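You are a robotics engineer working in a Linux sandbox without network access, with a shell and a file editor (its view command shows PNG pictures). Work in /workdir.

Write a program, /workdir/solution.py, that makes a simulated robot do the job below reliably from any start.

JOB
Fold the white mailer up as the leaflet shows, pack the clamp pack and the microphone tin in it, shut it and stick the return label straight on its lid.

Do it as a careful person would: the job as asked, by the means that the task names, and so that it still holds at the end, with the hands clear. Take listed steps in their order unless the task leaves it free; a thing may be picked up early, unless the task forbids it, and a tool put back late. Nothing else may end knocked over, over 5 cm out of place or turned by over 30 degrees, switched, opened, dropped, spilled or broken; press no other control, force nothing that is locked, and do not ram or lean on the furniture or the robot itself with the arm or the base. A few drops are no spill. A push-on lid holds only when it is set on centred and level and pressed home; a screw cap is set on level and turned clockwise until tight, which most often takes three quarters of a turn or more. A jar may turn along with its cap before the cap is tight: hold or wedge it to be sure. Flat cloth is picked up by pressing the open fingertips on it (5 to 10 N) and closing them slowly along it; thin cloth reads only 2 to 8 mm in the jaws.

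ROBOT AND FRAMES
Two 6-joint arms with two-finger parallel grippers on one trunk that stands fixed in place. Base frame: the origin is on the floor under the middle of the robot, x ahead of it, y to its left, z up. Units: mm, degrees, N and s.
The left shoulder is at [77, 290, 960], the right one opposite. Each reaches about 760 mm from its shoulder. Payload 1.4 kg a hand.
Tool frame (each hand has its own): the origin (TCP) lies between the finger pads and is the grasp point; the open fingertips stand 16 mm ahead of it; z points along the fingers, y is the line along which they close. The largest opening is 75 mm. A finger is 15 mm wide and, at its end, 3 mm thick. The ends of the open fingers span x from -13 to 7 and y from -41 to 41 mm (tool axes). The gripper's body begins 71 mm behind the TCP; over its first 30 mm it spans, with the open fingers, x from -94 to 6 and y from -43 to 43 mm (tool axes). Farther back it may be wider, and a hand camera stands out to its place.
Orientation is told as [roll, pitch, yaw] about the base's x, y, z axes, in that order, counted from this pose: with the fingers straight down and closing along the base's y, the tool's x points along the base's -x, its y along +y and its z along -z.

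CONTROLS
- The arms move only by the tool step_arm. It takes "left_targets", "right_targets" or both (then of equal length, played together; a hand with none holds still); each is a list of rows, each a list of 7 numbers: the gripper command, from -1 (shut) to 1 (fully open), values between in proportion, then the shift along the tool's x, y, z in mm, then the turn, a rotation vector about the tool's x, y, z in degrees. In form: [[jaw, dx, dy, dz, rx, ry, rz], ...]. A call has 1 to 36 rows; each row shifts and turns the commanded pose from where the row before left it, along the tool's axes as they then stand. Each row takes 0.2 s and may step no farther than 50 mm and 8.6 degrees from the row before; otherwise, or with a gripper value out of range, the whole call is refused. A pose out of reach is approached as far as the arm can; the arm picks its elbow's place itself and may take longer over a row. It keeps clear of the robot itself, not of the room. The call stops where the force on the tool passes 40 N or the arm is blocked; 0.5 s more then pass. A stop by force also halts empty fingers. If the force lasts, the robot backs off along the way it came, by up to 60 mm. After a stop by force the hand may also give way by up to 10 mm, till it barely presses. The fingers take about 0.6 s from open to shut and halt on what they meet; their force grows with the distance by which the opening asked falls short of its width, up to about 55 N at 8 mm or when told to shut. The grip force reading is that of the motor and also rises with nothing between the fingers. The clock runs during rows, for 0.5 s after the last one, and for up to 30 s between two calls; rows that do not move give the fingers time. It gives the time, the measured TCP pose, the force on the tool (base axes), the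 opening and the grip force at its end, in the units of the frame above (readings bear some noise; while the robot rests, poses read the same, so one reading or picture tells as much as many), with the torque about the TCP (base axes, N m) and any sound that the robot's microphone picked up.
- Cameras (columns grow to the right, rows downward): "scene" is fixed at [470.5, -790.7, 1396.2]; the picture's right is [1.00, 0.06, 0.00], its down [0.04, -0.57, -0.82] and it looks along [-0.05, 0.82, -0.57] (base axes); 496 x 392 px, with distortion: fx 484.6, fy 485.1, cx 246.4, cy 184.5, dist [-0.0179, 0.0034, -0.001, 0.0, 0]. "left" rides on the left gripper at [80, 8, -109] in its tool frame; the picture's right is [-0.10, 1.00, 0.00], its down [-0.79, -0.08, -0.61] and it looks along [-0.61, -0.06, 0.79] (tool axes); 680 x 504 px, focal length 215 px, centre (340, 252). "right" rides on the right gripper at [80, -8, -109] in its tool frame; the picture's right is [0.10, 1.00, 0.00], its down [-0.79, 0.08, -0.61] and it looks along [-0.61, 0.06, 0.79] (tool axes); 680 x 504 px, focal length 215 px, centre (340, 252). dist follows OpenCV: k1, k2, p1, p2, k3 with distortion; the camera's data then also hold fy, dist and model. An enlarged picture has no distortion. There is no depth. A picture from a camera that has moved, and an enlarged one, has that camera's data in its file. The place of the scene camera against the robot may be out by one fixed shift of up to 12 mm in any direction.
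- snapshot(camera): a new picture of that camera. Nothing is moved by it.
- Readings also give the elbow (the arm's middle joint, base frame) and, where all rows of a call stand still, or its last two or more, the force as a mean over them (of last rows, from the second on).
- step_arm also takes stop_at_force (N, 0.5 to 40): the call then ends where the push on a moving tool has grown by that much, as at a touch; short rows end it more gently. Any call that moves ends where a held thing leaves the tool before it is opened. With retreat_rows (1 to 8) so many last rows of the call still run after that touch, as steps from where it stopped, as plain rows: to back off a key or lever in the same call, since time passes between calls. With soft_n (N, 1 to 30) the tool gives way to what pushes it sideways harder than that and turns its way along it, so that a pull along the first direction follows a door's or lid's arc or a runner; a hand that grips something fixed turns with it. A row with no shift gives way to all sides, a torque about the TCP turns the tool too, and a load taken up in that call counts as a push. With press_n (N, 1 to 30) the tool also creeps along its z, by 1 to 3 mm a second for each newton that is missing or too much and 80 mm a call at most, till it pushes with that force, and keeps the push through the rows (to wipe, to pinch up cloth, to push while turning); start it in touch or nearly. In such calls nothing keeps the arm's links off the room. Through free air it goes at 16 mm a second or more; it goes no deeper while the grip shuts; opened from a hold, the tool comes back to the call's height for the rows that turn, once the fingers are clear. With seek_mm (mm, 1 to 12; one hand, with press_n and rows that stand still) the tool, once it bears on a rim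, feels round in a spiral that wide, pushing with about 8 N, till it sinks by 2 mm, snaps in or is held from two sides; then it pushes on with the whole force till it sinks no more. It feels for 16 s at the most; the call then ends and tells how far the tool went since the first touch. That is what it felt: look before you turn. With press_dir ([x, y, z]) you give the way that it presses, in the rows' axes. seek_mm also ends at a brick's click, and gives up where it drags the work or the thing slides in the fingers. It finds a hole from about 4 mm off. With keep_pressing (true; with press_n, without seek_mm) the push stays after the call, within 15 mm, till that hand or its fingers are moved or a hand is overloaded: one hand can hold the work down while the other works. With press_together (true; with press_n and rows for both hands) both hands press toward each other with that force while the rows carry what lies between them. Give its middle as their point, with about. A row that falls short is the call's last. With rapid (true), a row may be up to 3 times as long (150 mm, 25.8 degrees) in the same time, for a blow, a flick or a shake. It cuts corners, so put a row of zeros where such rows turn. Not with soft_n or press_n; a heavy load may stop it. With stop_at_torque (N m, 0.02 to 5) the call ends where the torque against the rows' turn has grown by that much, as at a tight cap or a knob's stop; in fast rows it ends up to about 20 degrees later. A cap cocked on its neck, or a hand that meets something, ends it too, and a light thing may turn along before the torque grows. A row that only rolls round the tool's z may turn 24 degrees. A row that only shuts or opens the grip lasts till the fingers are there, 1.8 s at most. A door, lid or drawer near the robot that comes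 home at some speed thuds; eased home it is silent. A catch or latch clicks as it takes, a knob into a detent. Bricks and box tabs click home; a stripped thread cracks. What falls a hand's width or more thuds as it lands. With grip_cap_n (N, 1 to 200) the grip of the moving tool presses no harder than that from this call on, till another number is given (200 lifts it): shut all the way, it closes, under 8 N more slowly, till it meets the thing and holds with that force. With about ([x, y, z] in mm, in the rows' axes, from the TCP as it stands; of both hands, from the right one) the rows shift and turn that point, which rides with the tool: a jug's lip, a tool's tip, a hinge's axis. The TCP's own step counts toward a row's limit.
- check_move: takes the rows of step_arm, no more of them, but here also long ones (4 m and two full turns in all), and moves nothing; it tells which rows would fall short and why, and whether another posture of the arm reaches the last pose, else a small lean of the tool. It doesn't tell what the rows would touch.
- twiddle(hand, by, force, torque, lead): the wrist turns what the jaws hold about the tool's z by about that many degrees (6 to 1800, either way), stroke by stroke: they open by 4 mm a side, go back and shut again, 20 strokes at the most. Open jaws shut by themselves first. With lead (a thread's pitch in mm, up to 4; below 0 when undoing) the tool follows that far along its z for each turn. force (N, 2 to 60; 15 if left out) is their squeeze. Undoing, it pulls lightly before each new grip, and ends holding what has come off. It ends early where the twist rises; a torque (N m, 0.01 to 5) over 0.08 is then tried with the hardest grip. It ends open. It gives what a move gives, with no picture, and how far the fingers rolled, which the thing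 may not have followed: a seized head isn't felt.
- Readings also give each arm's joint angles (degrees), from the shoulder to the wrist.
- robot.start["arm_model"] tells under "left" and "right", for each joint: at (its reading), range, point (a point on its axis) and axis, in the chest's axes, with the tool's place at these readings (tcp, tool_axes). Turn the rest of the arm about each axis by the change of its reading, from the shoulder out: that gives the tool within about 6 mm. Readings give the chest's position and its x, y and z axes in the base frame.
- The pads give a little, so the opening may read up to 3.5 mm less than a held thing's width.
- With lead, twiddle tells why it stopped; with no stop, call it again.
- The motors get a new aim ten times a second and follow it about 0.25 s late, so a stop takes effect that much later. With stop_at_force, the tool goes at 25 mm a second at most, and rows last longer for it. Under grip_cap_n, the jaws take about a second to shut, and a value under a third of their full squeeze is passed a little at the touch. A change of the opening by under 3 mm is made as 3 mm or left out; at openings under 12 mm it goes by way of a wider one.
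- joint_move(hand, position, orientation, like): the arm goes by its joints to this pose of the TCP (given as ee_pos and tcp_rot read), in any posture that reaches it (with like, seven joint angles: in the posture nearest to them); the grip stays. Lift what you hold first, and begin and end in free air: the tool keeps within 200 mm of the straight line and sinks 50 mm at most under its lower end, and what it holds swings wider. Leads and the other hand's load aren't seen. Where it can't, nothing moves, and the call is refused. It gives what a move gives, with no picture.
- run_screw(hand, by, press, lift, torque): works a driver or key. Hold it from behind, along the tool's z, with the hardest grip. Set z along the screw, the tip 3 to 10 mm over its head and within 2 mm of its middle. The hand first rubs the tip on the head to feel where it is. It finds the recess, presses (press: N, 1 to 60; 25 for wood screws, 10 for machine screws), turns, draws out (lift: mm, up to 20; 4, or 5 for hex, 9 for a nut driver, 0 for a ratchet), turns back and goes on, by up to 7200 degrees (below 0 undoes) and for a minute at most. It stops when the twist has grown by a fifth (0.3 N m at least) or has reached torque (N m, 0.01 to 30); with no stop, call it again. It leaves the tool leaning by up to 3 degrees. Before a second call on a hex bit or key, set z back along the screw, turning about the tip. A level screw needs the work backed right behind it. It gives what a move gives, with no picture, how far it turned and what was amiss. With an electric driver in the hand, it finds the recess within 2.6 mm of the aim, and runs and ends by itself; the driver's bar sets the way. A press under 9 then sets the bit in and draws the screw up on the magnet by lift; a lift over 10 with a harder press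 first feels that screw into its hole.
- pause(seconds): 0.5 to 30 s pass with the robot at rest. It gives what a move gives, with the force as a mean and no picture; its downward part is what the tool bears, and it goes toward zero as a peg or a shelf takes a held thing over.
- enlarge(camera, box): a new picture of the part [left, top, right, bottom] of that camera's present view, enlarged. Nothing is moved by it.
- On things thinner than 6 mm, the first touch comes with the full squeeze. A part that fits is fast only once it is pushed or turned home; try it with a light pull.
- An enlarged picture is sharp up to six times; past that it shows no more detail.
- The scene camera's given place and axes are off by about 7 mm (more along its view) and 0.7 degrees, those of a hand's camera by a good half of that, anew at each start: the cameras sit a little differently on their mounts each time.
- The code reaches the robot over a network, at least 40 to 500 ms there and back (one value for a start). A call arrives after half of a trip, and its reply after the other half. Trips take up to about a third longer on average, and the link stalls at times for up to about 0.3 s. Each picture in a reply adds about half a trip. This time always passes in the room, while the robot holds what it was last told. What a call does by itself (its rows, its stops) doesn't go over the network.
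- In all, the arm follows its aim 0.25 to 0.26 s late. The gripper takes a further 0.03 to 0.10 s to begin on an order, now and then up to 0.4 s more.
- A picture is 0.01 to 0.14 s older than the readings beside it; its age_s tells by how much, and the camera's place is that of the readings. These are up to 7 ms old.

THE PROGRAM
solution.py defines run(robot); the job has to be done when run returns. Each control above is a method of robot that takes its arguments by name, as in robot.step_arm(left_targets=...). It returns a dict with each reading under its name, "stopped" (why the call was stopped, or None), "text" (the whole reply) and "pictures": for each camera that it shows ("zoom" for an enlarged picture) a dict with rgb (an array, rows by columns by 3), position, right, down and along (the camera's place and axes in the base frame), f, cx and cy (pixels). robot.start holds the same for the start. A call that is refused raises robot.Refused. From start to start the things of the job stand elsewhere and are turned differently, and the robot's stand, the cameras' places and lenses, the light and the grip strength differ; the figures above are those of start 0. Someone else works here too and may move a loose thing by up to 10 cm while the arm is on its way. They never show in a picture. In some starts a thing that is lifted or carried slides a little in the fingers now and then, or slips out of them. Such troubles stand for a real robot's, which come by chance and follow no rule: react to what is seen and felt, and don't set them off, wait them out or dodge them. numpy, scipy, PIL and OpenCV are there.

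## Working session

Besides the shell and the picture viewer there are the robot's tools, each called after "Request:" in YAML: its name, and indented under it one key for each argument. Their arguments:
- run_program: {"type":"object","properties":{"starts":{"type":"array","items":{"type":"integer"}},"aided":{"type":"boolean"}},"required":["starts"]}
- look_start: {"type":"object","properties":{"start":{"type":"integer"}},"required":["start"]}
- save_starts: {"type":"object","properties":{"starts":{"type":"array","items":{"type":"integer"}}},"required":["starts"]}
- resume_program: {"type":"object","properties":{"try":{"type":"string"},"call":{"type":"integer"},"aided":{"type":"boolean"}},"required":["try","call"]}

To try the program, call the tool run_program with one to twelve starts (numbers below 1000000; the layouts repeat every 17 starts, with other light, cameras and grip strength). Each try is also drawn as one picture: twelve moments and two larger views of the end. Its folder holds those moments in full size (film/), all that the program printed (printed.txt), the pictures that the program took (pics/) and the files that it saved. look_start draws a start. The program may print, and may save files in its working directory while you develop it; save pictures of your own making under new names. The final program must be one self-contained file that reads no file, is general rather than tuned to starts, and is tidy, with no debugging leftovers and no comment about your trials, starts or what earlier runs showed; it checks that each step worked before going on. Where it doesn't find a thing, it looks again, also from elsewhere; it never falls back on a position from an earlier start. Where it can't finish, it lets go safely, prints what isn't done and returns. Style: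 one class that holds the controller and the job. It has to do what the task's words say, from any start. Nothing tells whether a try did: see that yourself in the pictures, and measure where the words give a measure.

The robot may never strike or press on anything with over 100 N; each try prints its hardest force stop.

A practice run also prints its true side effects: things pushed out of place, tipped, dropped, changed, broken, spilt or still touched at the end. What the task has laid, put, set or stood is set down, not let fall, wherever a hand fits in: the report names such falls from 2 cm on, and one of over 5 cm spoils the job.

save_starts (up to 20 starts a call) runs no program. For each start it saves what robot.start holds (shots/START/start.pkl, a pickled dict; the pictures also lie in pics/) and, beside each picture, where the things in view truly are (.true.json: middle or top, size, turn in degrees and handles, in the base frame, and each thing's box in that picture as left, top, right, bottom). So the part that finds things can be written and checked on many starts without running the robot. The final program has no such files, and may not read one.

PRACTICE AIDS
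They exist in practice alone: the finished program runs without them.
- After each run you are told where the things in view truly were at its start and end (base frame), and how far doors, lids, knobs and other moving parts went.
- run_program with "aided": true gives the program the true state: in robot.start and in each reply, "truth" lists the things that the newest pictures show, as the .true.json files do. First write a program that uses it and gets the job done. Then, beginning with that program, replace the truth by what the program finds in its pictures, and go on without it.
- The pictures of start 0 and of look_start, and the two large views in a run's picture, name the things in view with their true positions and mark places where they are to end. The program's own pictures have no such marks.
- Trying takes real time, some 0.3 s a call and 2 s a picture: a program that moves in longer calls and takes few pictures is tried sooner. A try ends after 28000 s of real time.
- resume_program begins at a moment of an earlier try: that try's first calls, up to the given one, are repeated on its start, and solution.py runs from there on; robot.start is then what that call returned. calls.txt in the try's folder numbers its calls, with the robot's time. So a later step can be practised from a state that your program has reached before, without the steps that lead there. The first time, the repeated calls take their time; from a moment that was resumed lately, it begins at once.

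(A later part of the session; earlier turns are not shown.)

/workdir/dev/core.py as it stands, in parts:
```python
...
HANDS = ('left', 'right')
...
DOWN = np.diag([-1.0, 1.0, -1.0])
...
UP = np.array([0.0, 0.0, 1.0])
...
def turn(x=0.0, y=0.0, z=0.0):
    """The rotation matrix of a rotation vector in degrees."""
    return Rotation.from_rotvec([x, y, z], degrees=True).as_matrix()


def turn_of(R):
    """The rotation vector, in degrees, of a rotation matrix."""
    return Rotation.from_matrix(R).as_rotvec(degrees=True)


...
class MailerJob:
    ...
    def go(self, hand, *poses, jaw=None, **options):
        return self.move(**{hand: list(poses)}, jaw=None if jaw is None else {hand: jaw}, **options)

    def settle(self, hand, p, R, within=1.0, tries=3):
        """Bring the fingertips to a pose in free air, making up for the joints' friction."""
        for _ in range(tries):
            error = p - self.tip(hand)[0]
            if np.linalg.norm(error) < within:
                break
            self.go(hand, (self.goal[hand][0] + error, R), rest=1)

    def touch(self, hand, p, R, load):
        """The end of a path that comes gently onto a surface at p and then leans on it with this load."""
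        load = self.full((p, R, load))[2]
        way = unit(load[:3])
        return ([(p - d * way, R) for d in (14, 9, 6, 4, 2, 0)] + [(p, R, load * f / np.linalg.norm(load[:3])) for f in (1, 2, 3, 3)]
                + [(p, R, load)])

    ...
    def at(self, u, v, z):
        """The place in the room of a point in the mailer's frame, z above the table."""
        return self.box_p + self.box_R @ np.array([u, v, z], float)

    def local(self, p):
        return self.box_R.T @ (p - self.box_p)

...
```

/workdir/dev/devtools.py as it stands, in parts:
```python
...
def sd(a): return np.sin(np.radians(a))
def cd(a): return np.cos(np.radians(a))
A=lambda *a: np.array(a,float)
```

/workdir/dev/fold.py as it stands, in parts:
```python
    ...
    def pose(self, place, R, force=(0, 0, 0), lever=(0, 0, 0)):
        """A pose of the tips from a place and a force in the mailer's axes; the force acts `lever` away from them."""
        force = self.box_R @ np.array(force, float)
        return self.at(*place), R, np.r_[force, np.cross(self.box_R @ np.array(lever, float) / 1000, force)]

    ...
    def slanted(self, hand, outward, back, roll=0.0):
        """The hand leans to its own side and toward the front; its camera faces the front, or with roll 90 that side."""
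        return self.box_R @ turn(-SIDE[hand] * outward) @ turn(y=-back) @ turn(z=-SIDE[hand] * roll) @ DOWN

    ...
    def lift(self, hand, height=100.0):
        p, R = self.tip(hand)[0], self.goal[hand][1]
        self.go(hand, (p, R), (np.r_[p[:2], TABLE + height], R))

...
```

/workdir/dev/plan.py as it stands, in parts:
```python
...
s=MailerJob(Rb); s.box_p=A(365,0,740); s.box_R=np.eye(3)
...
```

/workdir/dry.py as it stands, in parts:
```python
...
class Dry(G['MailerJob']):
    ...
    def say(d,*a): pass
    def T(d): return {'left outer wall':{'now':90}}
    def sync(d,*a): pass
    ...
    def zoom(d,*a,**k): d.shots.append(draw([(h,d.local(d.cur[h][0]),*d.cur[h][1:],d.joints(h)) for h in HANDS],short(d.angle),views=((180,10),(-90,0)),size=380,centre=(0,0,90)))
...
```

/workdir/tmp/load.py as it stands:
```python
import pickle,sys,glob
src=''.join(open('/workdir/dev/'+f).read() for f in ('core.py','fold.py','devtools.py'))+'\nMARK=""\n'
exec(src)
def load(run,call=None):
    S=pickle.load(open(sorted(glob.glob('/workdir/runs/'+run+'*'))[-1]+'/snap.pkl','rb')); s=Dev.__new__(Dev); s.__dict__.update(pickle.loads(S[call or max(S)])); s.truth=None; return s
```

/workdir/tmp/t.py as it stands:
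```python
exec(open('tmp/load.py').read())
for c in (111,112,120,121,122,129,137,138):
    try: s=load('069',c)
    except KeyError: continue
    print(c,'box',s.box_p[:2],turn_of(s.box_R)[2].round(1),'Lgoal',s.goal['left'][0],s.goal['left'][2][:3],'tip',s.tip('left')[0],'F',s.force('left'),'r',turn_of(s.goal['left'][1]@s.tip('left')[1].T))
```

```bash
cd /workdir; cat dev/devtools.py mk.py out.sh show.py; for f in 32 33 36 38 39 40 41; do echo "#### e$f"; cat dev/e$f.py; done
```

```text
import pickle, base64
np.set_printoptions(precision=1, suppress=True, linewidth=200)
SHORT={'front wall':'F','back wall':'B','lid':'lid','tuck flap':'flap','left front ear':'LFe','right front ear':'RFe','left back ear':'LBe','right back ear':'RBe','left outer wall':'Lo','right outer wall':'Ro','left wall top':'Lt','right wall top':'Rt','left inner wall':'Li','right inner wall':'Ri','left lid wing':'Lw','right lid wing':'Rw'}
HIST=[]; SNAP={}
class Dev(MailerJob):
    def __init__(s, robot):
        s.log=[]; s.ncall=0; s.tag=''
        class W:
            def __getattr__(w, n):
                a=getattr(robot,n)
                if n in ('start','Refused'): return a
                def f(**k):
                    s.ncall+=1; r=a(**k)
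                    if 'truth' in r: s.truth=r['truth']
                    for line in r['text'].split('\n'):
                        if any(x in line for x in ('sound','heard','click','stopped','reach','thud')): print('   !',s.ncall,line[:200])
                    return r
                return f
        st=dict(robot.start)
        if 'arm_model' not in st or 'left' not in st.get('pictures',{}) or st['time']>0:
            s.robot=W(); s.state=st; s.truth=st.get('truth'); return
        super().__init__(W()); s.truth=st.get('truth')
    def on_look(s, camera, picture, reply):
        s.log.append(dict(tag=s.tag,call=s.ncall,cam=camera,pic=picture,truth=reply.get('truth'),box=(s.box_p,s.box_R),tips={h:s.tip(h) for h in HANDS},jaw={h:s.state[h+'_grip_width'] for h in HANDS},q={h:s.joints(h) for h in HANDS},ang=dict(getattr(s,'angle',{}))))
    def move(s,*a,**k):
        ok=k.pop('ok',False); r=super().move(*a,**k)
        s.snap()
        HIST.append(dict(call=s.ncall,r=r,cmd=dict(s.command),goal=dict(s.goal),state={k:v for k,v in s.state.items() if k not in ('pictures','truth')}))
        if r and not ok and not (k.get('stop_at_force') or k.get('stop_at_torque')): s.quiet=0; s.say('ABORT',*HANDS); raise RuntimeError(r)
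        return r
    def T(s): return {t['name'].replace('white mailer ',''):t for t in s.truth or []}
    def ang(s):
        T=s.T(); o=' '.join(f"{v}={T[k]['now']:.0f}" for k,v in SHORT.items() if k in T and abs(T[k]['now'])>0.6)
        if 'white mailer' in T: c,y,t=s.true_box(); c=s.local(c); o+=f" |box {c[0]:.0f},{c[1]:.0f},{c[2]:.0f} y{(y-turn_of(s.box_R)[2]+90)%180-90:.0f} t{t}"
        return o
    def say(s, tag, *hands):
        o=f'{s.ncall:3d} {tag}'
        for h in hands:
            f=lambda a,d=0:','.join(f'{x:.{d}f}' for x in a); t=s.local(s.tip(h)[0])
            o+=f" {h[0].upper()}({f(t,1)}) d({f(s.local(s.goal[h][0])-t)}) r({f(s.box_R.T@turn_of(s.goal[h][1]@s.tip(h)[1].T))}) F({f(s.box_R.T@s.force(h))}) w{s.state[h+'_grip_width']:.0f}"
        if not getattr(s,'quiet',0): print(o, s.ang())
        else: s.last=o+' '+s.ang()
        s.snap()
    def zoom(s, P, half, tag='', cam='scene'):
        c=dict(s.scene0) if cam=='scene' else dict(f=215.,cx=340.,cy=252.,size=(504,680))
        if cam!='scene': c['p'],c['R']=s.camera(cam)
        u,v=s.project(c,P); z=(P-c['p'])@c['R'][:,2]; H,W=c['size']
        hw=min(half*c['f']/z,W/2-1); hh=hw*H/W
        u=np.clip(u,hw,W-hw); v=np.clip(v,hh,H-hh); s.tag=tag
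        return s.look(cam,[u-hw,v-hh,u+hw,v+hh])
    def box_from_truth(s):
        m=s.T()['white mailer']; s.box_p=np.array(m['centre'][:2]+[740.]); s.box_R=turn(z=m['yaw']+90)
        if not hasattr(s,'scene0'):
            c=dict(s.state['pictures']['scene']); c['p'],c['R']=s.given_camera(c); c['size']=c.pop('rgb').shape[:2]; s.scene0=c
    def target(s):
        L=[(432,-7),(376,15),(449,70),(450,-71),(419,-56),(481,-60),(460,-26),(364,58),(306,10),(403,-72),(249,96),(311,-13),(379,10),(373,-50),(469,3),(321,-58),(272,2)]
        G=[(375,-15),(375,5),(375,50),(375,-15),(375,-20),(375,-10),(375,-50),(364,0),(345,-35),(375,-20),(345,-20),(345,-5),(375,0),(373,-15),(375,-15),(345,-35),(345,10)]
        k=np.linalg.norm(np.array(L)-s.box_p[:2],axis=1).argmin(); return A(*G[k],740)
    def P(s,pos,R,F=(0,0,0),off=(0,0,0)):
        F=s.box_R@np.array(F,float); return s.at(*pos),R,np.r_[F,np.cross(s.box_R@np.array(off,float)/1000,F)]
    def rot(s,R,u=0,v=0,z=0): return s.box_R@turn(u,v,z)@s.box_R.T@R
    def true_box(s):
        m=s.T()['white mailer']; g=getattr(s,'gauge',(-1.,A(-1.2-0.2,-5+6.9,0))); c=turn(z=g[0])@np.array(m['centre'])+g[1]
        return c,m['yaw']+90+g[0],m['tilt']
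    def set_gauge(s):
        m=s.T()['white mailer']; d=(turn_of(s.box_R)[2]-m['yaw']-90+90)%180-90; s.gauge=(d,np.r_[(s.box_p-turn(z=d)@np.array(m['centre']))[:2],0])
    def sync(s):
        if 'white mailer' not in s.T(): return
        c,yaw,_=s.true_box(); y=turn_of(s.box_R)[2]; s.box_R=turn(z=y+(yaw-y+90)%180-90); s.box_p=np.r_[c[:2],740.]
    def sync_angles(s):
        if not hasattr(s,'angle'): s.angle={}
        for k,v in s.T().items():
            if 'now' in v: s.angle[k.replace(' wall top',' top').replace(' wall','').replace('tuck ','').replace('lid wing','wing')]=v['now']
    def snap(s):
        d={k:v for k,v in s.__dict__.items() if k not in ('robot','log','state','truth')}
        d['state']={k:v for k,v in s.state.items() if k not in ('pictures','truth','arm_model')}
        SNAP[s.ncall]=pickle.dumps(d)
    def mark(s, name):
        d={k:v for k,v in s.__dict__.items() if k not in ('robot','log','state','truth')}
        d['state']={k:v for k,v in s.state.items() if k not in ('pictures','truth')}
        pickle.dump(d,open(f'mark_{name}.pkl','wb')); print('MARK',name,'call',s.ncall)
    def restore(s):
        s.__dict__.update(pickle.loads(base64.b64decode(MARK))); s.log=[]
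        if not hasattr(s,'goal'): s.goal={h:s.full(s.tip(h)) for h in HANDS}
def run(robot):
    s=Dev(robot)
    try:
        if MARK: s.restore()
        experiment(s)
    except Exception as e:
        import traceback; print('ERR',e,[f'{f.name}:{f.lineno}' for f in traceback.extract_tb(e.__traceback__)][1:])
    finally:
        pickle.dump(s.log,open('log.pkl','wb')); pickle.dump(SNAP,open('snap.pkl','wb')); pickle.dump((HIST,s.arm),open('hist.pkl','wb'))
def sd(a): return np.sin(np.radians(a))
def cd(a): return np.cos(np.radians(a))
A=lambda *a: np.array(a,float)
import sys,base64,glob,pickle
# mk.py exp.py [mark.pkl | run:call]
src=open('/workdir/dev/core.py').read()+open('/workdir/dev/fold.py').read()+open('/workdir/dev/devtools.py').read()
mark=b''
if len(sys.argv)>2:
    a=sys.argv[2]
    if ':' in a:
        r,c=a.split(':'); d=sorted(glob.glob('/workdir/runs/'+r+'*'))[-1]; S=pickle.load(open(d+'/snap.pkl','rb')); mark=S[int(c)]
    else: mark=open(a,'rb').read()
src+=f'\nMARK={base64.b64encode(mark).decode()!r}\n'+open(sys.argv[1]).read()
compile(src,'solution.py','exec'); open('/workdir/solution.py','w').write(src)
d=$(ls -d /workdir/runs/* | tail -1); python3 -c "
import sys
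t=open('$d/printed.txt').read()
print(t[:-2000] if len(t)>2000 else '')"
import sys,glob,pickle,cv2,numpy as np
# show.py [run] [idx list|tag] : montage of logged pictures
d=sorted(glob.glob('/workdir/runs/*'))[-1] if len(sys.argv)<2 or sys.argv[1]=='-' else sorted(glob.glob('/workdir/runs/'+sys.argv[1]+'*'))[-1]
L=pickle.load(open(d+'/log.pkl','rb'))
sel=list(range(len(L)))
if len(sys.argv)>2:
    a=sys.argv[2]
    sel=eval('sel['+a+']') if ':' in a else [int(x) for x in a.split(',')] if a.replace(',','').replace('-','').isdigit() else [i for i in sel if any(L[i]['tag'].startswith(t) for t in a.split(','))]
n=len(sel); cols=int(sys.argv[3]) if len(sys.argv)>3 else (3 if n<=9 else 4 if n<=16 else 5); w=min(600,1600//cols); h=int(w*0.76)
ims=[]
for i in sel:
    im=cv2.resize(L[i]['pic']['rgb'][...,::-1],(w,h),interpolation=cv2.INTER_AREA); im=(255*(im/255.)**0.8).astype(np.uint8)
    cv2.putText(im,f"{i} c{L[i]['call']} {L[i]['cam'][0]} {L[i]['tag']}",(5,18),0,0.55,(0,255,0),2); ims.append(im)
while len(ims)%cols and n>cols: ims.append(np.zeros_like(ims[0]))
cv2.imwrite('/workdir/tmp/a.jpg',np.vstack([np.hstack(ims[k:k+cols]) for k in range(0,len(ims),cols)])); print(d,len(L))
#### e32
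def experiment(s):
    s.angle={}
    s.box_from_truth(); t=s.target(); s.move([s.park("left")],[s.park("right")],step=40); s.calibrate()
    s.steer(t)
    print(s.refit_blank(s.look('right')),s.box_p-t,turn_of(s.box_R)); s.say('at')
    s.go('left',s.park('left'))
    for k in range(3):
        if s.prise('right',(-109,-45),(-1,0),(0,-1),44): break
    s.say('prised'); s.sync(); s.raise_front()
#### e33
def experiment(s):
    s.angle={}
    if MARK:
        s.steer(A(375,-10,740))
        print(s.refit_blank(s.look('right')),s.box_p,turn_of(s.box_R)); s.say('at')
        s.go('left',s.park('left'))
        for k in range(3):
            if s.prise('right',(-109,-45),(-1,0),(0,-1),44): break
    s.say('prised'); s.sync(); s.raise_front(); s.angle.update({'front':95,'left front ear':-41,'right front ear':-41}); s.aside('left'); s.sync(); s.sync_angles()
    s.grip_front('right',s.angle['front']); s.go('right',s.by_front('right',82,6)); s.angle['front']=82
    s.fold_ear('left','front'); s.angle['left front ear']=85; s.aside('left',80)
    s.go('right',s.by_front('right',90,2)); s.release_front('right',90); s.angle['front']=90; s.aside('right',0); s.sync()
    s.grip_front('left',90); s.zoom(s.at(0,0,30),200,'front')
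    s.lift_back(); s.angle.update({'back':27,'right back ear':50}); s.sync(); s.sync_angles()
    s.hold_back(s.angle['back']); s.swing_back(s.angle['back'],46); s.angle.update({'back':46,'right back ear':75}); s.zoom(s.at(0,0,30),200,'back')
    s.release_front('left',90); s.aside('left',0); s.sync()
    s.fold_ear('left','back'); s.angle['left back ear']=85; s.swing_back(46,92); s.angle['back']=90; s.zoom(s.at(0,0,30),200,'ear')
#### e36
def experiment(s):
    s.angle={'front':95,'left front ear':-43,'right front ear':-43}; s.lean={}
    L,R=HANDS; s.quiet=1
    s.sync(); s.go(R,s.by_front(R,90,1),jaw=30,rest=2); s.sync(); s.go(R,s.by_front(R,90),rest=1); s.go(R,jaw=0,rest=2)
    for h,o in ((L,R),(R,L)):
        s.box_p,s.box_R=A(378,-8,740),np.eye(3); s.go(o,s.by_front(o,90,1),step=10,rest=1)
        s.go(o,s.by_front(o,82,6)); s.angle['front']=82
        s.fold_ear(h,'front'); s.angle[h+' front ear']=92; s.aside(h,0); s.angle['front']=90
        s.sync()
        s.quiet=0; s.crease_ear(h,o); s.angle[h+' back ear']=52; s.sync(); s.fold_ear(h,'back'); s.angle[h+' back ear']=92; s.quiet=1
        if h==L: s.aside(h,80); s.release(o,s.by_front,90); s.aside(o,80); s.sync(); s.grip(h,s.by_front,90)
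    s.box_p,s.box_R=A(358,-8,740),np.eye(3); s.go(L,s.by_front(L,90,1),step=10,rest=1)
    s.quiet=0; s.sync(); s.lift_back(R); s.angle['back']=90
    s.release(L,s.by_front,90); s.aside(L,0); s.box_p,s.box_R=A(378,-8,740),np.eye(3); s.go(R,s.by_ear(R,85,2),step=10,rest=1); s.sync()
    s.roll_side(L,R,s.by_ear,13); s.angle.update({'left outer':90,'left top':81,'left inner':98}); s.sync()
    s.go(L,s.by_side(L),rest=1); s.go(L,jaw=0,rest=2); s.release(R,s.by_ear,90); s.say('released',L); assert s.T()['left outer wall']['now']>85
    s.box_p,s.box_R=A(380,35,740),np.eye(3); s.go(L,s.by_side(L,90,4),step=10,rest=1); s.aside(R,0); s.sync()
    s.roll_side(R,L,s.by_side,24); s.zoom(s.at(0,0,60),150,'f')
#### e38
def experiment(s):
    L,R=HANDS; s.quiet=0
    s.sync(); s.carry(L,s.by_front,90,352,-8)
    s.sync(); s.go(L,s.by_front(L,90,3)); s.lift_back(R); s.angle['back']=90
    s.release(L,s.by_front,90); s.aside(L,0); s.sync(); s.carry(R,s.by_ear,85,378,-8); s.sync()
    s.roll_side(L,R,s.by_ear,13); s.angle.update({'left outer':90,'left top':81,'left inner':98}); s.sync()
    s.go(L,s.by_side(L),rest=1); s.go(L,jaw=0,rest=2); s.release(R,s.by_ear,90); s.say('released',L); assert s.T()['left outer wall']['now']>85
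    s.sync(); s.carry(L,s.by_side,90,380,35); s.aside(R,0); s.sync()
    s.roll_side(R,L,s.by_side,24); s.zoom(s.at(0,0,60),150,'f')
#### e39
def experiment(s):
    L,R=HANDS; s.quiet=1; s.along={L:2,R:-18}
    s.angle={'front':90,'back':90,**{h+k:a for h in HANDS for k,a in ((' front ear',90),(' back ear',90),(' outer',90),(' top',81),(' inner',99))}}
    s.sync(); s.aside(R,80); s.carry(L,s.by_side,90,388,42); s.release(L,s.by_side,90); s.aside(L,45); s.sync(); s.grip(R,s.by_front,90); s.go(R,s.by_front(R,90,6)); s.sync(); s.quiet=0
    s.crease(L,s.by_wing,102); s.sync(); s.fold_wing(L); s.angle['left wing']=90; s.sync(); s.quiet=1; s.aside(L,80); s.release(R,s.by_front,90); s.aside(R,80); s.sync(); s.out=42
    s.grip(L,s.by_front,90); s.go(L,s.by_front(L,90,6)); s.sync()
    s.crease(R,s.by_wing,102); s.sync(); s.fold_wing(R); s.angle['right wing']=90; s.sync()
    s.go(R,s.pose((40,-130,225),s.slanted(R,40,0,90))); s.quiet=0; s.crease(R,s.by_flap,92); s.angle['flap']=90; s.sync(); s.shut(R,L); s.zoom(s.at(0,0,60),150,'f')
#### e40
def experiment(s):
    L,R=HANDS; s.quiet=0; s.out=42
    s.sync(); s.shut(R,L); s.zoom(s.at(0,0,60),150,'f')
#### e41
def experiment(s):
    L,R=HANDS; s.quiet=0
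    s.aside(L,80); s.box_from_truth(); s.zoom(A(460,-315,800),90,'a')
    t=s.T()['return label']; g=s.gauge if hasattr(s,'gauge') else (-1.,A(-1.4,1.9,0)); c=turn(z=g[0])@np.array(t['centre'])+g[1]; M=turn(z=t['yaw']+90+g[0])
    Rr=M@turn(y=-45)@turn(z=90)@DOWN; p=c+M@A(-27,0,0); z=Rr[:,2]
    s.go(R,(p-60*z+A(0,30,50),Rr),(p-40*z,Rr),jaw=44,rest=1); s.settle(R,p-40*z,Rr,within=2); s.look(R)
    s.go(R,(s.goal[R][0]+40*z,Rr),step=10,rest=1); s.zoom(p,90,'b'); s.look(R)
    s.go(R,jaw=0,rest=2); s.say('pinch',R); s.zoom(p,90,'c')
    for k in (10,30,60):
        s.go(R,(p+A(0,0,k)+M@A(-0.4*k,0,0),Rr),step=6,rest=2,through=True); s.say('up',R); s.zoom(p+A(10,0,k/2),90,'d'); print(s.T().get('return label'))
    s.go(R,(p+A(0,0,90)+M@A(-30,0,0),Rr),rest=3); s.zoom(p+A(0,0,70),90,'d'); s.look(R); print(s.T().get('return label'),s.tip(R)[0])
```

```bash
cd /workdir; cat runs/077*/printed.txt | cut -c1-420; python3 show.py - : 3; cat dry.py | head -40
```

```text
271 pinch R(31.6,-348.7,85.1) d(-4,3,1) r(-1,2,-0) F(-6,1,4) w0 F=89 B=91 lid=91 flap=88 Lo=90 Ro=90 Lt=81 Rt=89 Li=98 Lw=91 |box -1,-5,1 y-1 t0
273 up R(31.6,-348.5,85.1) d(-9,0,-0) r(-1,2,-0) F(-2,2,3) w0 F=89 B=91 lid=91 flap=88 Lo=90 Ro=90 Lt=81 Rt=89 Li=98 Lw=91 |box -1,-5,1 y-1 t0
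{'name': 'return label', 'centre': [467.0, -316.0, 825.0], 'size': [60.0, 85.0, 0.0], 'yaw': -101.0, 'tilt': 0, 'foot_top_z': [815.0, 835.0]}
275 up R(17.3,-350.5,95.5) d(-2,4,9) r(-1,0,-0) F(3,1,-1) w0 F=89 B=91 lid=91 flap=88 Lo=90 Ro=90 Lt=81 Rt=89 Li=98 Lw=91 |box -1,-5,1 y-1 t0
{'name': 'return label', 'centre': [452.0, -319.0, 830.0], 'size': [60.0, 85.0, 0.0], 'yaw': -102.0, 'tilt': 17, 'foot_top_z': [815.0, 845.0]}
277 up R(2.4,-348.0,123.7) d(1,4,11) r(-2,-0,-0) F(1,-0,-2) w0 F=89 B=91 lid=91 flap=88 Lo=90 Ro=90 Lt=81 Rt=89 Li=98 Lw=91 |box -1,-5,1 y-1 t0
{'name': 'return label', 'centre': [430.0, -316.0, 845.0], 'size': [60.0, 85.0, 0.0], 'yaw': -102.0, 'tilt': 43, 'foot_top_z': [816.0, 874.0]}
{'name': 'return label', 'centre': [417.0, -315.0, 870.0], 'size': [60.0, 85.0, 0.0], 'yaw': -102.0, 'tilt': 51, 'foot_top_z': [837.0, 903.0]} [ 393.8 -314.4  892.8]
/workdir/runs/077_start0 10
# dry.py exp.py [x y yaw] : run an experiment on a perfect fake robot, report clearances per call
import sys,types
exec(open('/workdir/dev/plan.py').read())
src=''.join(open('/workdir/dev/'+f).read() for f in ('core.py','fold.py','devtools.py'))+'\nMARK=""\n'+open(sys.argv[1]).read()
G={}; exec(src,G)
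LONG={v:k for k,v in G['SHORT'].items()}
def short(a): return {n:a.get(LONG[n].replace(' wall top',' top').replace(' wall','').replace('tuck ','').replace('lid wing','wing'),0) for n in LONG}
class Dry(G['MailerJob']):
    lim=float(sys.argv[5]) if len(sys.argv)>5 else 14
    def __init__(d):
        d.q={}; d.robot=None; d.ncall=0; d.shots=[]
        super().__init__(Rb); d.state=dict(d.state); d.angle={}; d.box_p=A(*(sys.argv[2:4] or (365,0)),740); d.box_R=turn(z=float(sys.argv[4]) if len(sys.argv)>4 else 0)
        s.box_p,s.box_R=d.box_p,d.box_R
        for h in HANDS: d.go(h,d.park(h))
    def joints(d,h): return d.q[h] if h in d.q else super().joints(h)
    def tip(d,h): return d.goal[h][:2] if hasattr(d,'goal') else super().tip(h)
    def move(d,left=None,right=None,jaw=None,step=30.,swing=7.,rest=0,**o):
        import traceback; where=' '.join(f'{f.name}' for f in traceback.extract_stack()[1:-1] if f.name not in('go','experiment'))+f':{[f.lineno for f in traceback.extract_stack() if f.name not in ("go","move")][-1]}'
        d.ncall+=1; d.jaw.update(jaw or {}); paths={h:p for h,p in zip(HANDS,(left,right)) if p}; T={h:d.track(h,p,step,swing) for h,p in paths.items()}
        for h in T:
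            if T[h] is None: print('UNREACHABLE',h,where,[k for k in range(len(paths[h])) if d.track(h,paths[h][:k+1],step,swing) is None][0]); T[h]=[]
        s.box_p,s.box_R=d.box_p,d.box_R
        if not hasattr(d,'cur'): d.cur={h:(*d.tip(h),75) for h in HANDS}
        w={}
        for k in range(max([len(t) for t in T.values()]+[0])):
            for h in T:
                if T[h]:
                    p,R,j=T[h][min(k,len(T[h])-1)]; d.q[h]=d.solve(h,p,R,d.joints(h))[0]; d.cur[h]=(p+R@TIP,R,j)
            for h in T:
                o_=[x for x in HANDS if x!=h][0]; P,r,dep=hand_pts(s,h,*d.cur[h],d.joints(h)); f,b,_=hand_sdf(s,o_,*d.cur[o_],d.joints(o_),P)
                for n,v in (('arm',(np.minimum(f,b)-r).min()),('board',(boxd([P[:,0]-165,np.abs(P[:,2]-875)-15,np.abs(P[:,1])-420])-r)[:-16].min()),('joint',d.margin(h,d.joints(h))+6)): w[h[0]+n]=min(w.get(h[0]+n,999),v)
        X=card(short(d.angle)); names=np.concatenate([[n]*len(x) for n,x in X.items()]); Xw=np.concatenate(list(X.values()))
        for h in paths:
            d.goal[h]=d.full(paths[h][-1]); d.jaw[h]=d.cur[h][2]; d.cur[h]=(*d.goal[h][:2],d.jaw[h]); q=d.solve(h,d.goal[h][0]-d.goal[h][1]@TIP,d.goal[h][1],d.joints(h))[0]
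            f,b,_=hand_sdf(s,h,*d.cur[h],q,Xw); w[h[0]+'body:'+names[b.argmin()]]=b.min()
            P,r,dep=hand_pts(s,h,*d.cur[h],q); w[h[0]+'table']=(P[dep>30,2]-r[dep>30]).min()-735
        for h in HANDS: d.state[h+'_grip_width']=51
        bad={k:v for k,v in w.items() if v<d.lim}
        if bad: print(d.ncall,where,' '.join(f'{k}={v:.0f}' for k,v in bad.items()))
    def say(d,*a): pass
```

View /workdir/tmp/a.jpg

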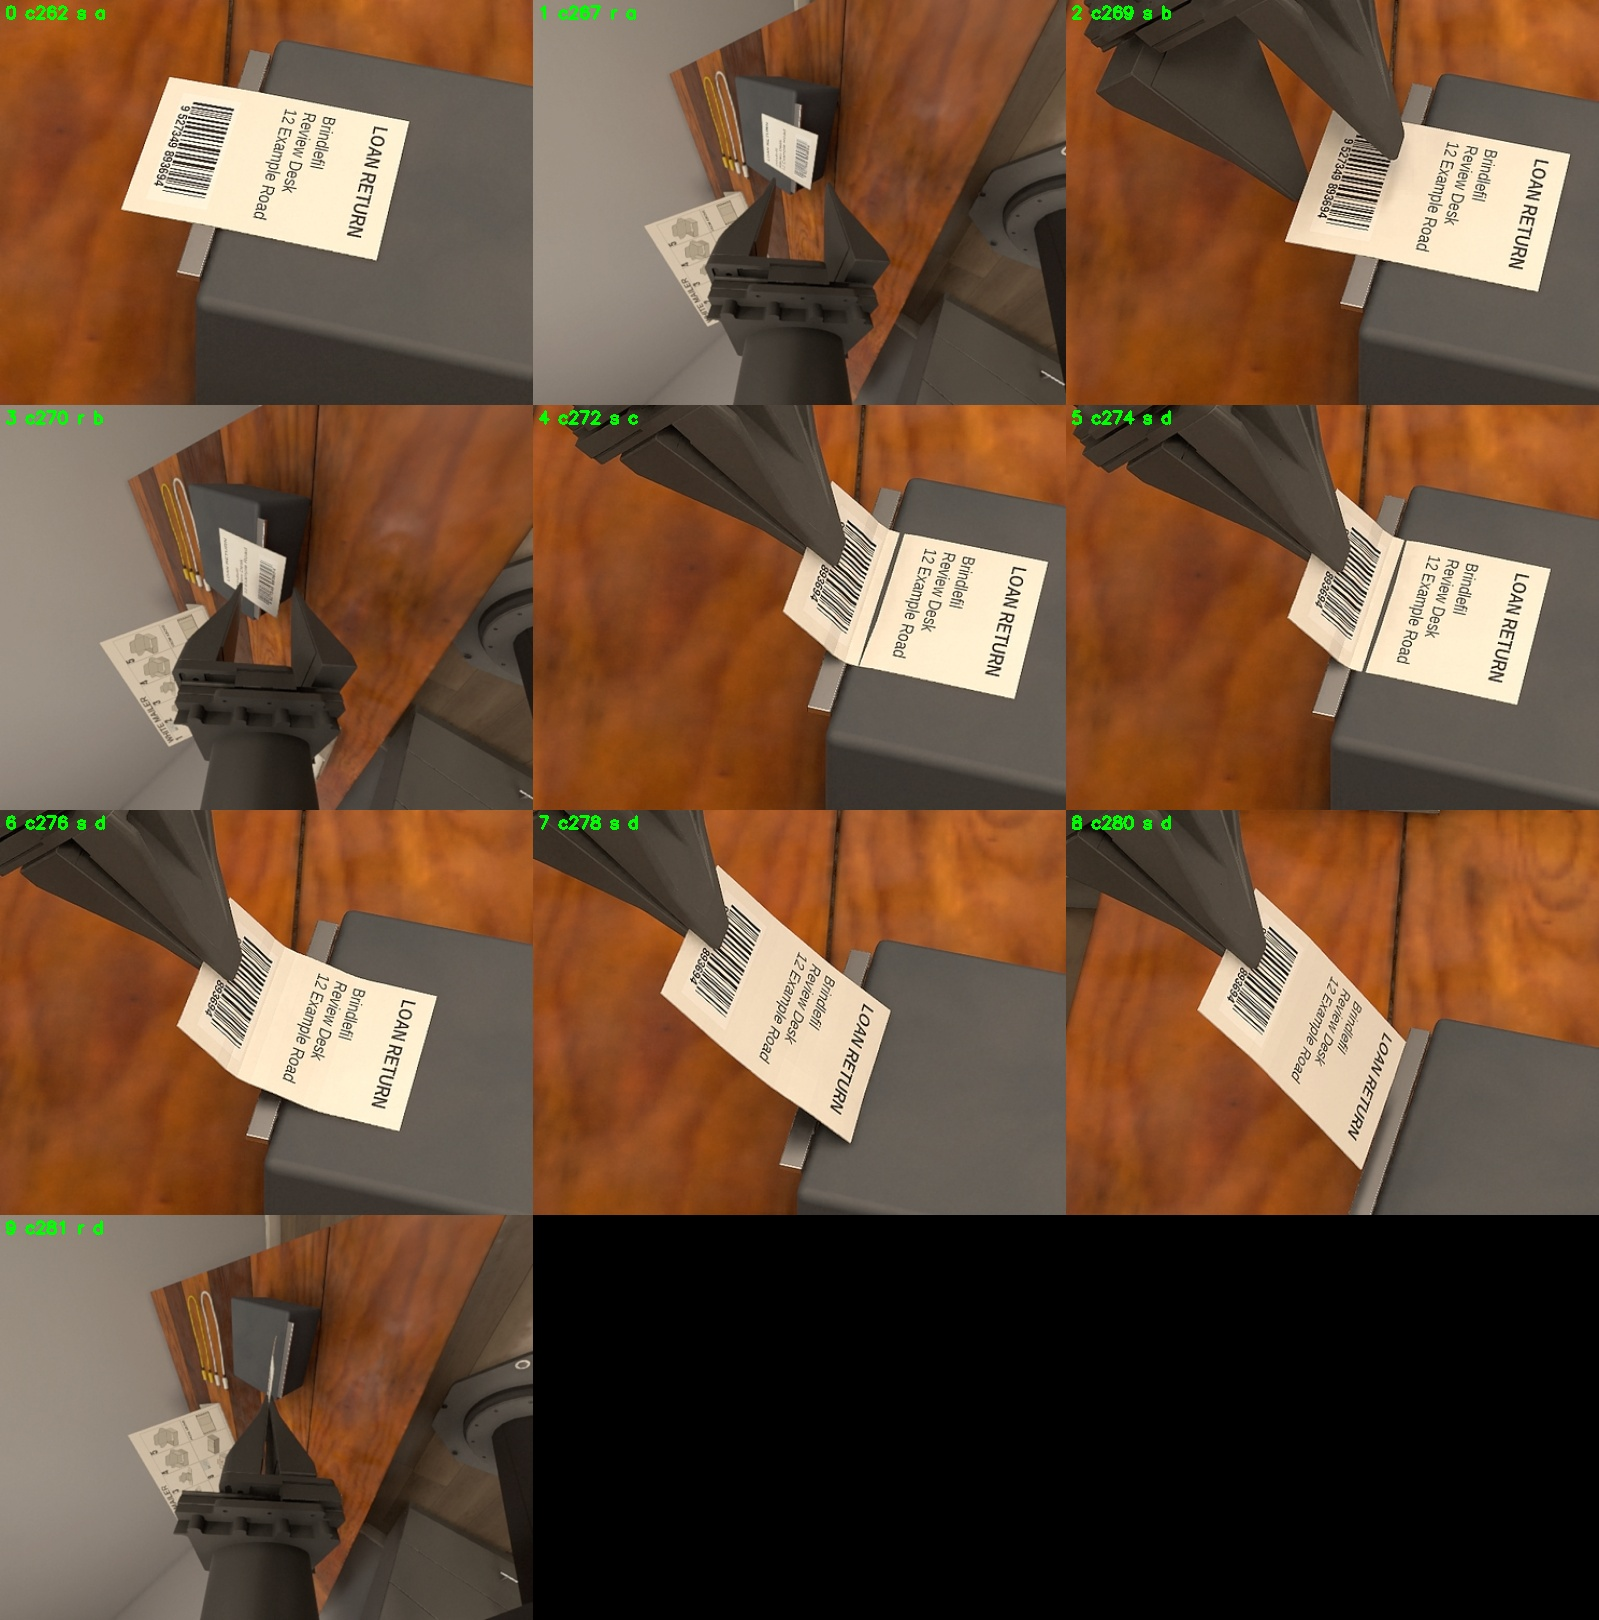

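```bash
cd /workdir; cat > dev/e42.py <<'E'
def experiment(s):
    L,R=HANDS; s.quiet=0
    def lab():
        t=s.T().get('return label')
        if t: g=getattr(s,'gauge',(-1.,A(-1.4,1.9,0))); print('   label',s.local(turn(z=g[0])@np.array(t['centre'])+g[1]),'yaw',t['yaw']+90+g[0]-turn_of(s.box_R)[2],'tilt',t['tilt'],t['foot_top_z'])
    s.sync()
    Rr=s.box_R@turn(y=-45)@turn(z=90)@DOWN
    top=64
    s.go(R,s.pose((-10,-150,170),s.box_R@turn(z=0)@turn(y=-45)@turn(z=90)@DOWN),s.pose((-8,0,top+75),Rr),rest=1,through=True); s.settle(R,*s.pose((-8,0,top+75),Rr)[:2],within=2); s.say('over',R); s.zoom(s.at(0,0,80),110,'a'); lab()
    for a in (48,35,20,8):
        s.go(R,s.pose((42-72*cd(a),0,top+72*sd(a)-3),Rr),step=5,rest=1,through=True); s.say('arc %d'%a,R); s.zoom(s.at(0,0,80),110,'b'); lab()
    Rl=s.slanted(L,42,-8,0)
    s.go(L,s.pose((18,60,140),Rl),s.pose((18,0,top+25),Rl),jaw=0,rest=1); s.settle(L,*s.pose((18,0,top+25),Rl)[:2],within=3,tries=1)
    s.go(L,*s.touch(L,*s.pose((18,0,top),Rl,-5*UP)),rest=2); s.say('press',L); s.zoom(s.at(0,0,80),110,'c'); lab()
    s.go(R,jaw=12,rest=2,through=True); s.zoom(s.at(0,0,80),110,'d'); lab()
    s.go(R,s.pose((-55,0,top+12),Rr),s.pose((-75,0,top+30),Rr),step=6,rest=1,through=True); s.say('out',R); s.zoom(s.at(0,0,80),110,'e'); lab()
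    s.go(R,s.pose((-60,-120,150),Rr)); s.zoom(s.at(0,0,80),110,'e'); lab()
    s.lift(L,110); s.zoom(s.at(0,0,80),110,'f'); lab(); s.say('end')
E
cat >> dry.py <<'E'
E
sed -n 40,70p dry.py
```

```text
    def say(d,*a): pass
    def T(d): return {'left outer wall':{'now':90}}
    def sync(d,*a): pass
    def sync_angles(d,*a): pass
    def zoom(d,*a,**k): d.shots.append(draw([(h,d.local(d.cur[h][0]),*d.cur[h][1:],d.joints(h)) for h in HANDS],short(d.angle),views=((180,10),(-90,0)),size=380,centre=(0,0,90)))
d=Dry(); G['experiment'](d); print('calls',d.ncall)
if d.shots:
    S=d.shots[-6:]; S+=[S[0]*0]*(len(S)%2); cv2.imwrite('/workdir/tmp/a.png',np.vstack([np.hstack(S[k:k+2]) for k in range(0,len(S),2)]))
```

```bash
cd /workdir; sed -i "s/^def experiment(s):\n    L,R=HANDS; s.quiet=0//" dev/e42.py; python3 - <<'E'
t=open('/workdir/dev/e42.py').read()
t=t.replace("s.quiet=0\n","s.quiet=0\n    s.angle={'front':90,'back':90,'lid':90,'flap':90,**{h+k:a for h in HANDS for k,a in ((' front ear',90),(' back ear',90),(' outer',90),(' top',81),(' inner',99),(' wing',90))}}\n",1)
open('/workdir/dev/e42.py','w').write(t)
E
python3 dry.py dev/e42.py 406 34 -1 12; python3 dry.py dev/e42.py 406 -20 -1 12
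```

```text
2 __init__:14 rjoint=11
8 :928 larm=-6
9 :929 larm=-22
11 :931 rarm=-6
calls 13
2 __init__:14 rjoint=11
8 :928 larm=-6
9 :929 larm=-22
11 :931 rarm=-6
calls 13
```

```bash
cd /workdir; for o in "55,-8,0" "50,-20,0" "45,-15,90" "52,-12,45" "60,-5,90"; do echo "== $o"; sed "s/Rl=s.slanted(L,42,-8,0)/Rl=s.slanted(L,$o)/; s/s.pose((-60,-120,150),Rr)/s.pose((-75,-100,130),Rr)/" dev/e42.py > tmp/t.py; python3 dry.py tmp/t.py 406 34 -1 12 | grep -v "^2 \|calls"; done
```

```text
== 55,-8,0
8 :928 larm=-2
9 :929 larm=-2 lbody:Lt=5
11 :931 rarm=2
== 50,-20,0
UNREACHABLE left :928 0
9 :929 larm=9 lbody:Lo=0
== 45,-15,90
9 :929 larm=10
== 52,-12,45
== 60,-5,90
8 :928 larm=6
9 :929 larm=-0
```

```bash
cd /workdir; sed -i "s/Rl=s.slanted(L,42,-8,0)/Rl=s.slanted(L,52,-12,45)/; s/s.pose((-60,-120,150),Rr)/s.pose((-75,-100,130),Rr)/" dev/e42.py; python3 mk.py dev/e42.py 077:279
```

```text
(no output)
```

Request:
resume_program:
  try: "077_start0"
  call: 279
  aided: true

```text
start 0: the program ran to its end; ended at 546 s after 23 calls; force stops 0; side effects: none; picture: runs/078_start0/film.png
truly, at the start (base frame, mm): white mailer middle [432.0, -7.0, 741.0], turned -121.0 degrees; clamp pack middle [454.0, 276.0, 752.0], turned -25.0 degrees; white mailer inside top [435.0, -9.0, 743.0], turned -121.0 degrees; microphone tin middle [500.0, 360.0, 752.0], turned -29.0 degrees; return label middle [460.0, -315.0, 815.0], turned -101.0 degrees; white mailer left front ear middle [417.0, 122.0, 741.0], turned to -0.0 degrees (shut 90.0, open 0.0); white mailer front wall middle [364.0, 35.0, 741.0], turned to 0.0 degrees (shut 90.0, open 0.0); white mailer right front ear middle [312.0, -54.0, 741.0], turned to -0.0 degrees (shut 90.0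, open 0.0); white mailer right wall top middle [358.0, -130.0, 741.0], turned to -0.0 degrees (shut 90.0, open 0.0); white mailer right inner wall middle [342.0, -156.0, 741.0], turned to -0.0 degrees (shut 90.0, open 0.0); white mailer left outer wall middle [490.0, 89.0, 741.0], turned to -0.0 degrees (shut 90.0, open 0.0); white mailer right outer wall middle [374.0, -103.0, 741.0], turned to -0.0 degrees (shut 90.0, open 0.0); white mailer left wall top middle [506.0, 117.0, 741.0], turned to -0.0 degrees (shut 90.0, open 0.0); white mailer left inner wall middle [522.0, 143.0, 741.0], turned to -0.0 degrees (shut 90.0, open 0.0); white mailer right back ear middle [446.0, -135.0, 741.0], turned to 0.0 degrees (shut 90.0, open 0.0); loan tray middle [477.0, 318.0, 744.0], turned -29.0 degrees
truly, at the end (base frame, mm): white mailer middle [405.0, 34.0, 741.0], turned -91.0 degrees; clamp pack middle [454.0, 276.0, 752.0], turned -25.0 degrees; return label middle [404.0, 29.0, 798.0], turned -92.0 degrees; white mailer lid middle [406.0, 34.0, 796.0], turned to 91.5 degrees (shut 90.0, open 0.0); white mailer left wall top middle [407.0, 114.0, 799.0], turned to 81.0 degrees (shut 90.0, open 0.0); white mailer back wall middle [456.0, 32.0, 770.0], turned to 91.1 degrees (shut 90.0, open 0.0); white mailer left lid wing middle [408.0, 105.0, 776.0], turned to 90.9 degrees (shut 90.0, open 0.0); white mailer left inner wall middle [407.0, 110.0, 772.0], turned to 98.2 degrees (shut 90.0, open 0.0); white mailer left outer wall middle [407.0, 117.0, 770.0], turned to 89.6 degrees (shut 90.0, open 0.0); white mailer tuck flap middle [356.0, 35.0, 769.0], turned to 88.0 degrees (shut 90.0, open 0.0); white mailer right wall top middle [404.0, -47.0, 799.0], turned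 to 89.1 degrees (shut 90.0, open 0.0); white mailer front wall middle [353.0, 35.0, 770.0], turned to 89.3 degrees (shut 90.0, open 0.0); white mailer left front ear middle [378.0, 114.0, 769.0], turned to 89.4 degrees (shut 90.0, open 0.0); white mailer right lid wing middle [405.0, -38.0, 776.0], turned to 90.7 degrees (shut 90.0, open 0.0); white mailer right inner wall middle [404.0, -43.0, 771.0], turned to 90.2 degrees (shut 90.0, open 0.0); white mailer right outer wall middle [403.0, -50.0, 770.0], turned to 89.5 degrees (shut 90.0, open 0.0)
truly, parts that move: white mailer left front ear turns from 90 (shut) to 0 (open) degrees: -0 at the start, -0 to 89.4 on the way, 89.4 at the end; white mailer front wall turns from 90 (shut) to 0 (open) degrees: 0 at the start, 0 to 89.3 on the way, 89.3 at the end; white mailer right front ear turns from 90 (shut) to 0 (open) degrees: -0 at the start, -0 to -0 on the way, -0 at the end; white mailer right wall top turns from 90 (shut) to 0 (open) degrees: -0 at the start, -0 to 89.1 on the way, 89.1 at the end; white mailer right inner wall turns from 90 (shut) to 0 (open) degrees: -0 at the start, -0 to 90.2 on the way, 90.2 at the end; white mailer left outer wall turns from 90 (shut) to 0 (open) degrees: -0 at the start, -0 to 89.6 on the way, 89.6 at the end; white mailer right outer wall turns from 90 (shut) to 0 (open) degrees: -0 at the start, -0 to 89.5 on the way, 89.5 at the end; white mailer left wall top turns from 90 (shut) to 0 (open) degrees: -0 at the start, -0 to 81 on the way, 81 at the end
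281 over R(-7.6,0.1,137.4) d(1,5,-2) r(-2,-0,-0) F(-1,-4,-0) w0 F=89 B=91 lid=91 flap=88 LFe=89 Lo=90 Lt=81 Rt=89 Li=98 Ri=90 Lw=91 Rw=91 |box 0,0,1 y0 t0
   label [ 13.1  -4.8 111. ] yaw -1.0 tilt 50 [818.0, 883.0]
283 arc 48 R(-7.2,-0.8,121.0) d(1,1,-6) r(-3,-0,-0) F(-0,0,1) w0 F=89 B=91 lid=91 flap=88 LFe=89 Lo=90 Lt=81 Rt=89 Li=98 Ri=90 Lw=91 Rw=91 |box 0,0,1 y0 t0
   label [13.1 -4.8 95. ] yaw -1.0 tilt 50 [802.0, 867.0]
285 arc 35 R(-16.6,-1.5,109.5) d(-0,1,-7) r(-2,-0,-1) F(0,0,1) w0 F=89 B=91 lid=91 flap=88 LFe=89 Ro=90 Lt=81 Rt=89 Li=98 Ri=90 Lw=91 Rw=91 |box 0,0,1 y0 t0
   label [ 9.1 -5.8 87. ] yaw -1.0 tilt 40 [800.0, 855.0]
287 arc 20 R(-25.5,-1.2,92.5) d(-0,1,-7) r(-2,-0,-1) F(0,-1,1) w0 F=89 B=91 lid=91 flap=88 LFe=89 Ro=90 Lt=81 Rt=89 Li=98 Ri=90 Lw=91 Rw=91 |box 0,0,1 y0 t0
   label [ 5.1 -5.9 79. ] yaw -1.0 tilt 24 [800.0, 838.0]
289 arc 8 R(-28.8,0.4,77.6) d(-0,-0,-7) r(-2,-0,-1) F(0,0,2) w0 F=89 B=91 lid=91 flap=88 LFe=89 Lo=90 Lt=81 Rt=89 Li=98 Ri=90 Lw=91 Rw=91 |box 0,0,1 y0 t0
   label [ 3.1 -4.9 71. ] yaw -1.0 tilt 4 [800.0, 823.0]
293 press L(19.8,3.2,63.2) d(-2,-3,1) r(-1,1,0) F(-0,1,5) w0 F=89 B=91 lid=92 flap=88 LFe=89 Lo=90 Lt=81 Rt=89 Li=98 Ri=90 Lw=91 Rw=91 |box -1,-0,1 y0 t0
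   label [ 2.1 -5.  70. ] yaw -1.0 tilt 7 [798.0, 823.0]
   label [ 0.1 -5.  68. ] yaw -1.0 tilt 10 [798.0, 818.0]
297 out R(-75.7,-1.0,90.7) d(1,1,3) r(-1,-1,-0) F(1,-1,-1) w12 F=89 B=91 lid=92 flap=88 LFe=89 Lo=90 Lt=81 Rt=89 Li=98 Ri=90 Lw=91 Rw=91 |box -1,-0,1 y0 t0
   label [-1.9 -5.  59. ] yaw -1.0 tilt 2 [798.0, 800.0]
   label [-1.9 -5.  59. ] yaw -1.0 tilt 2 [798.0, 800.0]
   label [-1.9 -5.  58. ] yaw -1.0 tilt 3 [796.0, 800.0]
302 end F=89 B=91 lid=92 flap=88 LFe=89 Lo=90 Lt=81 Rt=89 Li=98 Ri=90 Lw=91 Rw=91 |box -1,-0,1 y0 t0
```

```bash
cd /workdir; python3 show.py - : 4
```

```text
/workdir/runs/078_start0 10
```

View /workdir/tmp/a.jpg

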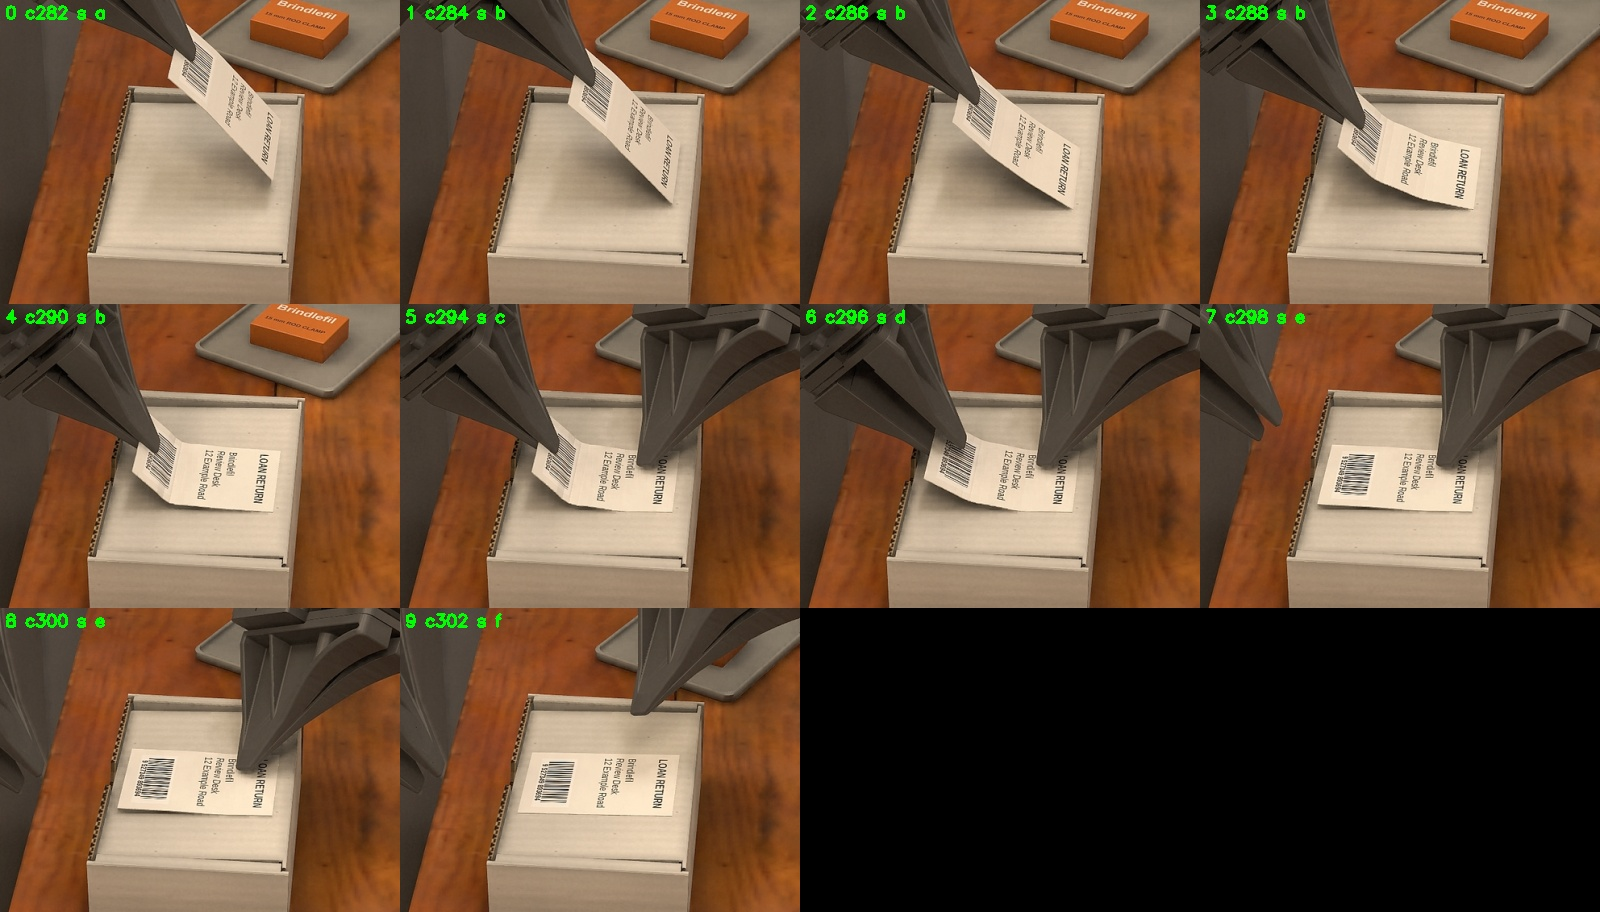

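```bash
cd /workdir; cat tmp/load.py; python3 - <<'E'
import pickle,cv2,numpy as np
ims=[]
for k in range(17):
    st=pickle.load(open(f'/workdir/shots/{k}/start.pkl','rb'))
    ims.append(cv2.resize(st['pictures']['scene']['rgb'][...,::-1],(320,253),interpolation=cv2.INTER_AREA))
for k in (2,10,16):
    st=pickle.load(open(f'/workdir/shots/{k}/start.pkl','rb'))
    ims.append(cv2.resize(st['pictures']['left']['rgb'][...,::-1],(320,253),interpolation=cv2.INTER_AREA))
cv2.imwrite('/workdir/tmp/a.jpg',np.vstack([np.hstack(ims[k:k+5]) for k in range(0,20,5)]))
print({k:v for k,v in st['pictures']['scene'].items() if k!='rgb'})
E
```

```text
import pickle,sys,glob
src=''.join(open('/workdir/dev/'+f).read() for f in ('core.py','fold.py','devtools.py'))+'\nMARK=""\n'
exec(src)
def load(run,call=None):
    S=pickle.load(open(sorted(glob.glob('/workdir/runs/'+run+'*'))[-1]+'/snap.pkl','rb')); s=Dev.__new__(Dev); s.__dict__.update(pickle.loads(S[call or max(S)])); s.truth=None; return s
{'position': array([  74.3,  768.6, 1420.2]), 'right': array([-0.9403, -0.3405,  0.    ]), 'down': array([-0.2188,  0.6043, -0.7661]), 'along': array([ 0.2608, -0.7203, -0.6427]), 'f': 448.5, 'cx': 246.4, 'cy': 184.5, 'fy': 449.0, 'dist': array([-0.0179,  0.0034, -0.001 ,  0.    ,  0.    ]), 'model': 'radial', 'age_s': 0.042}
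```

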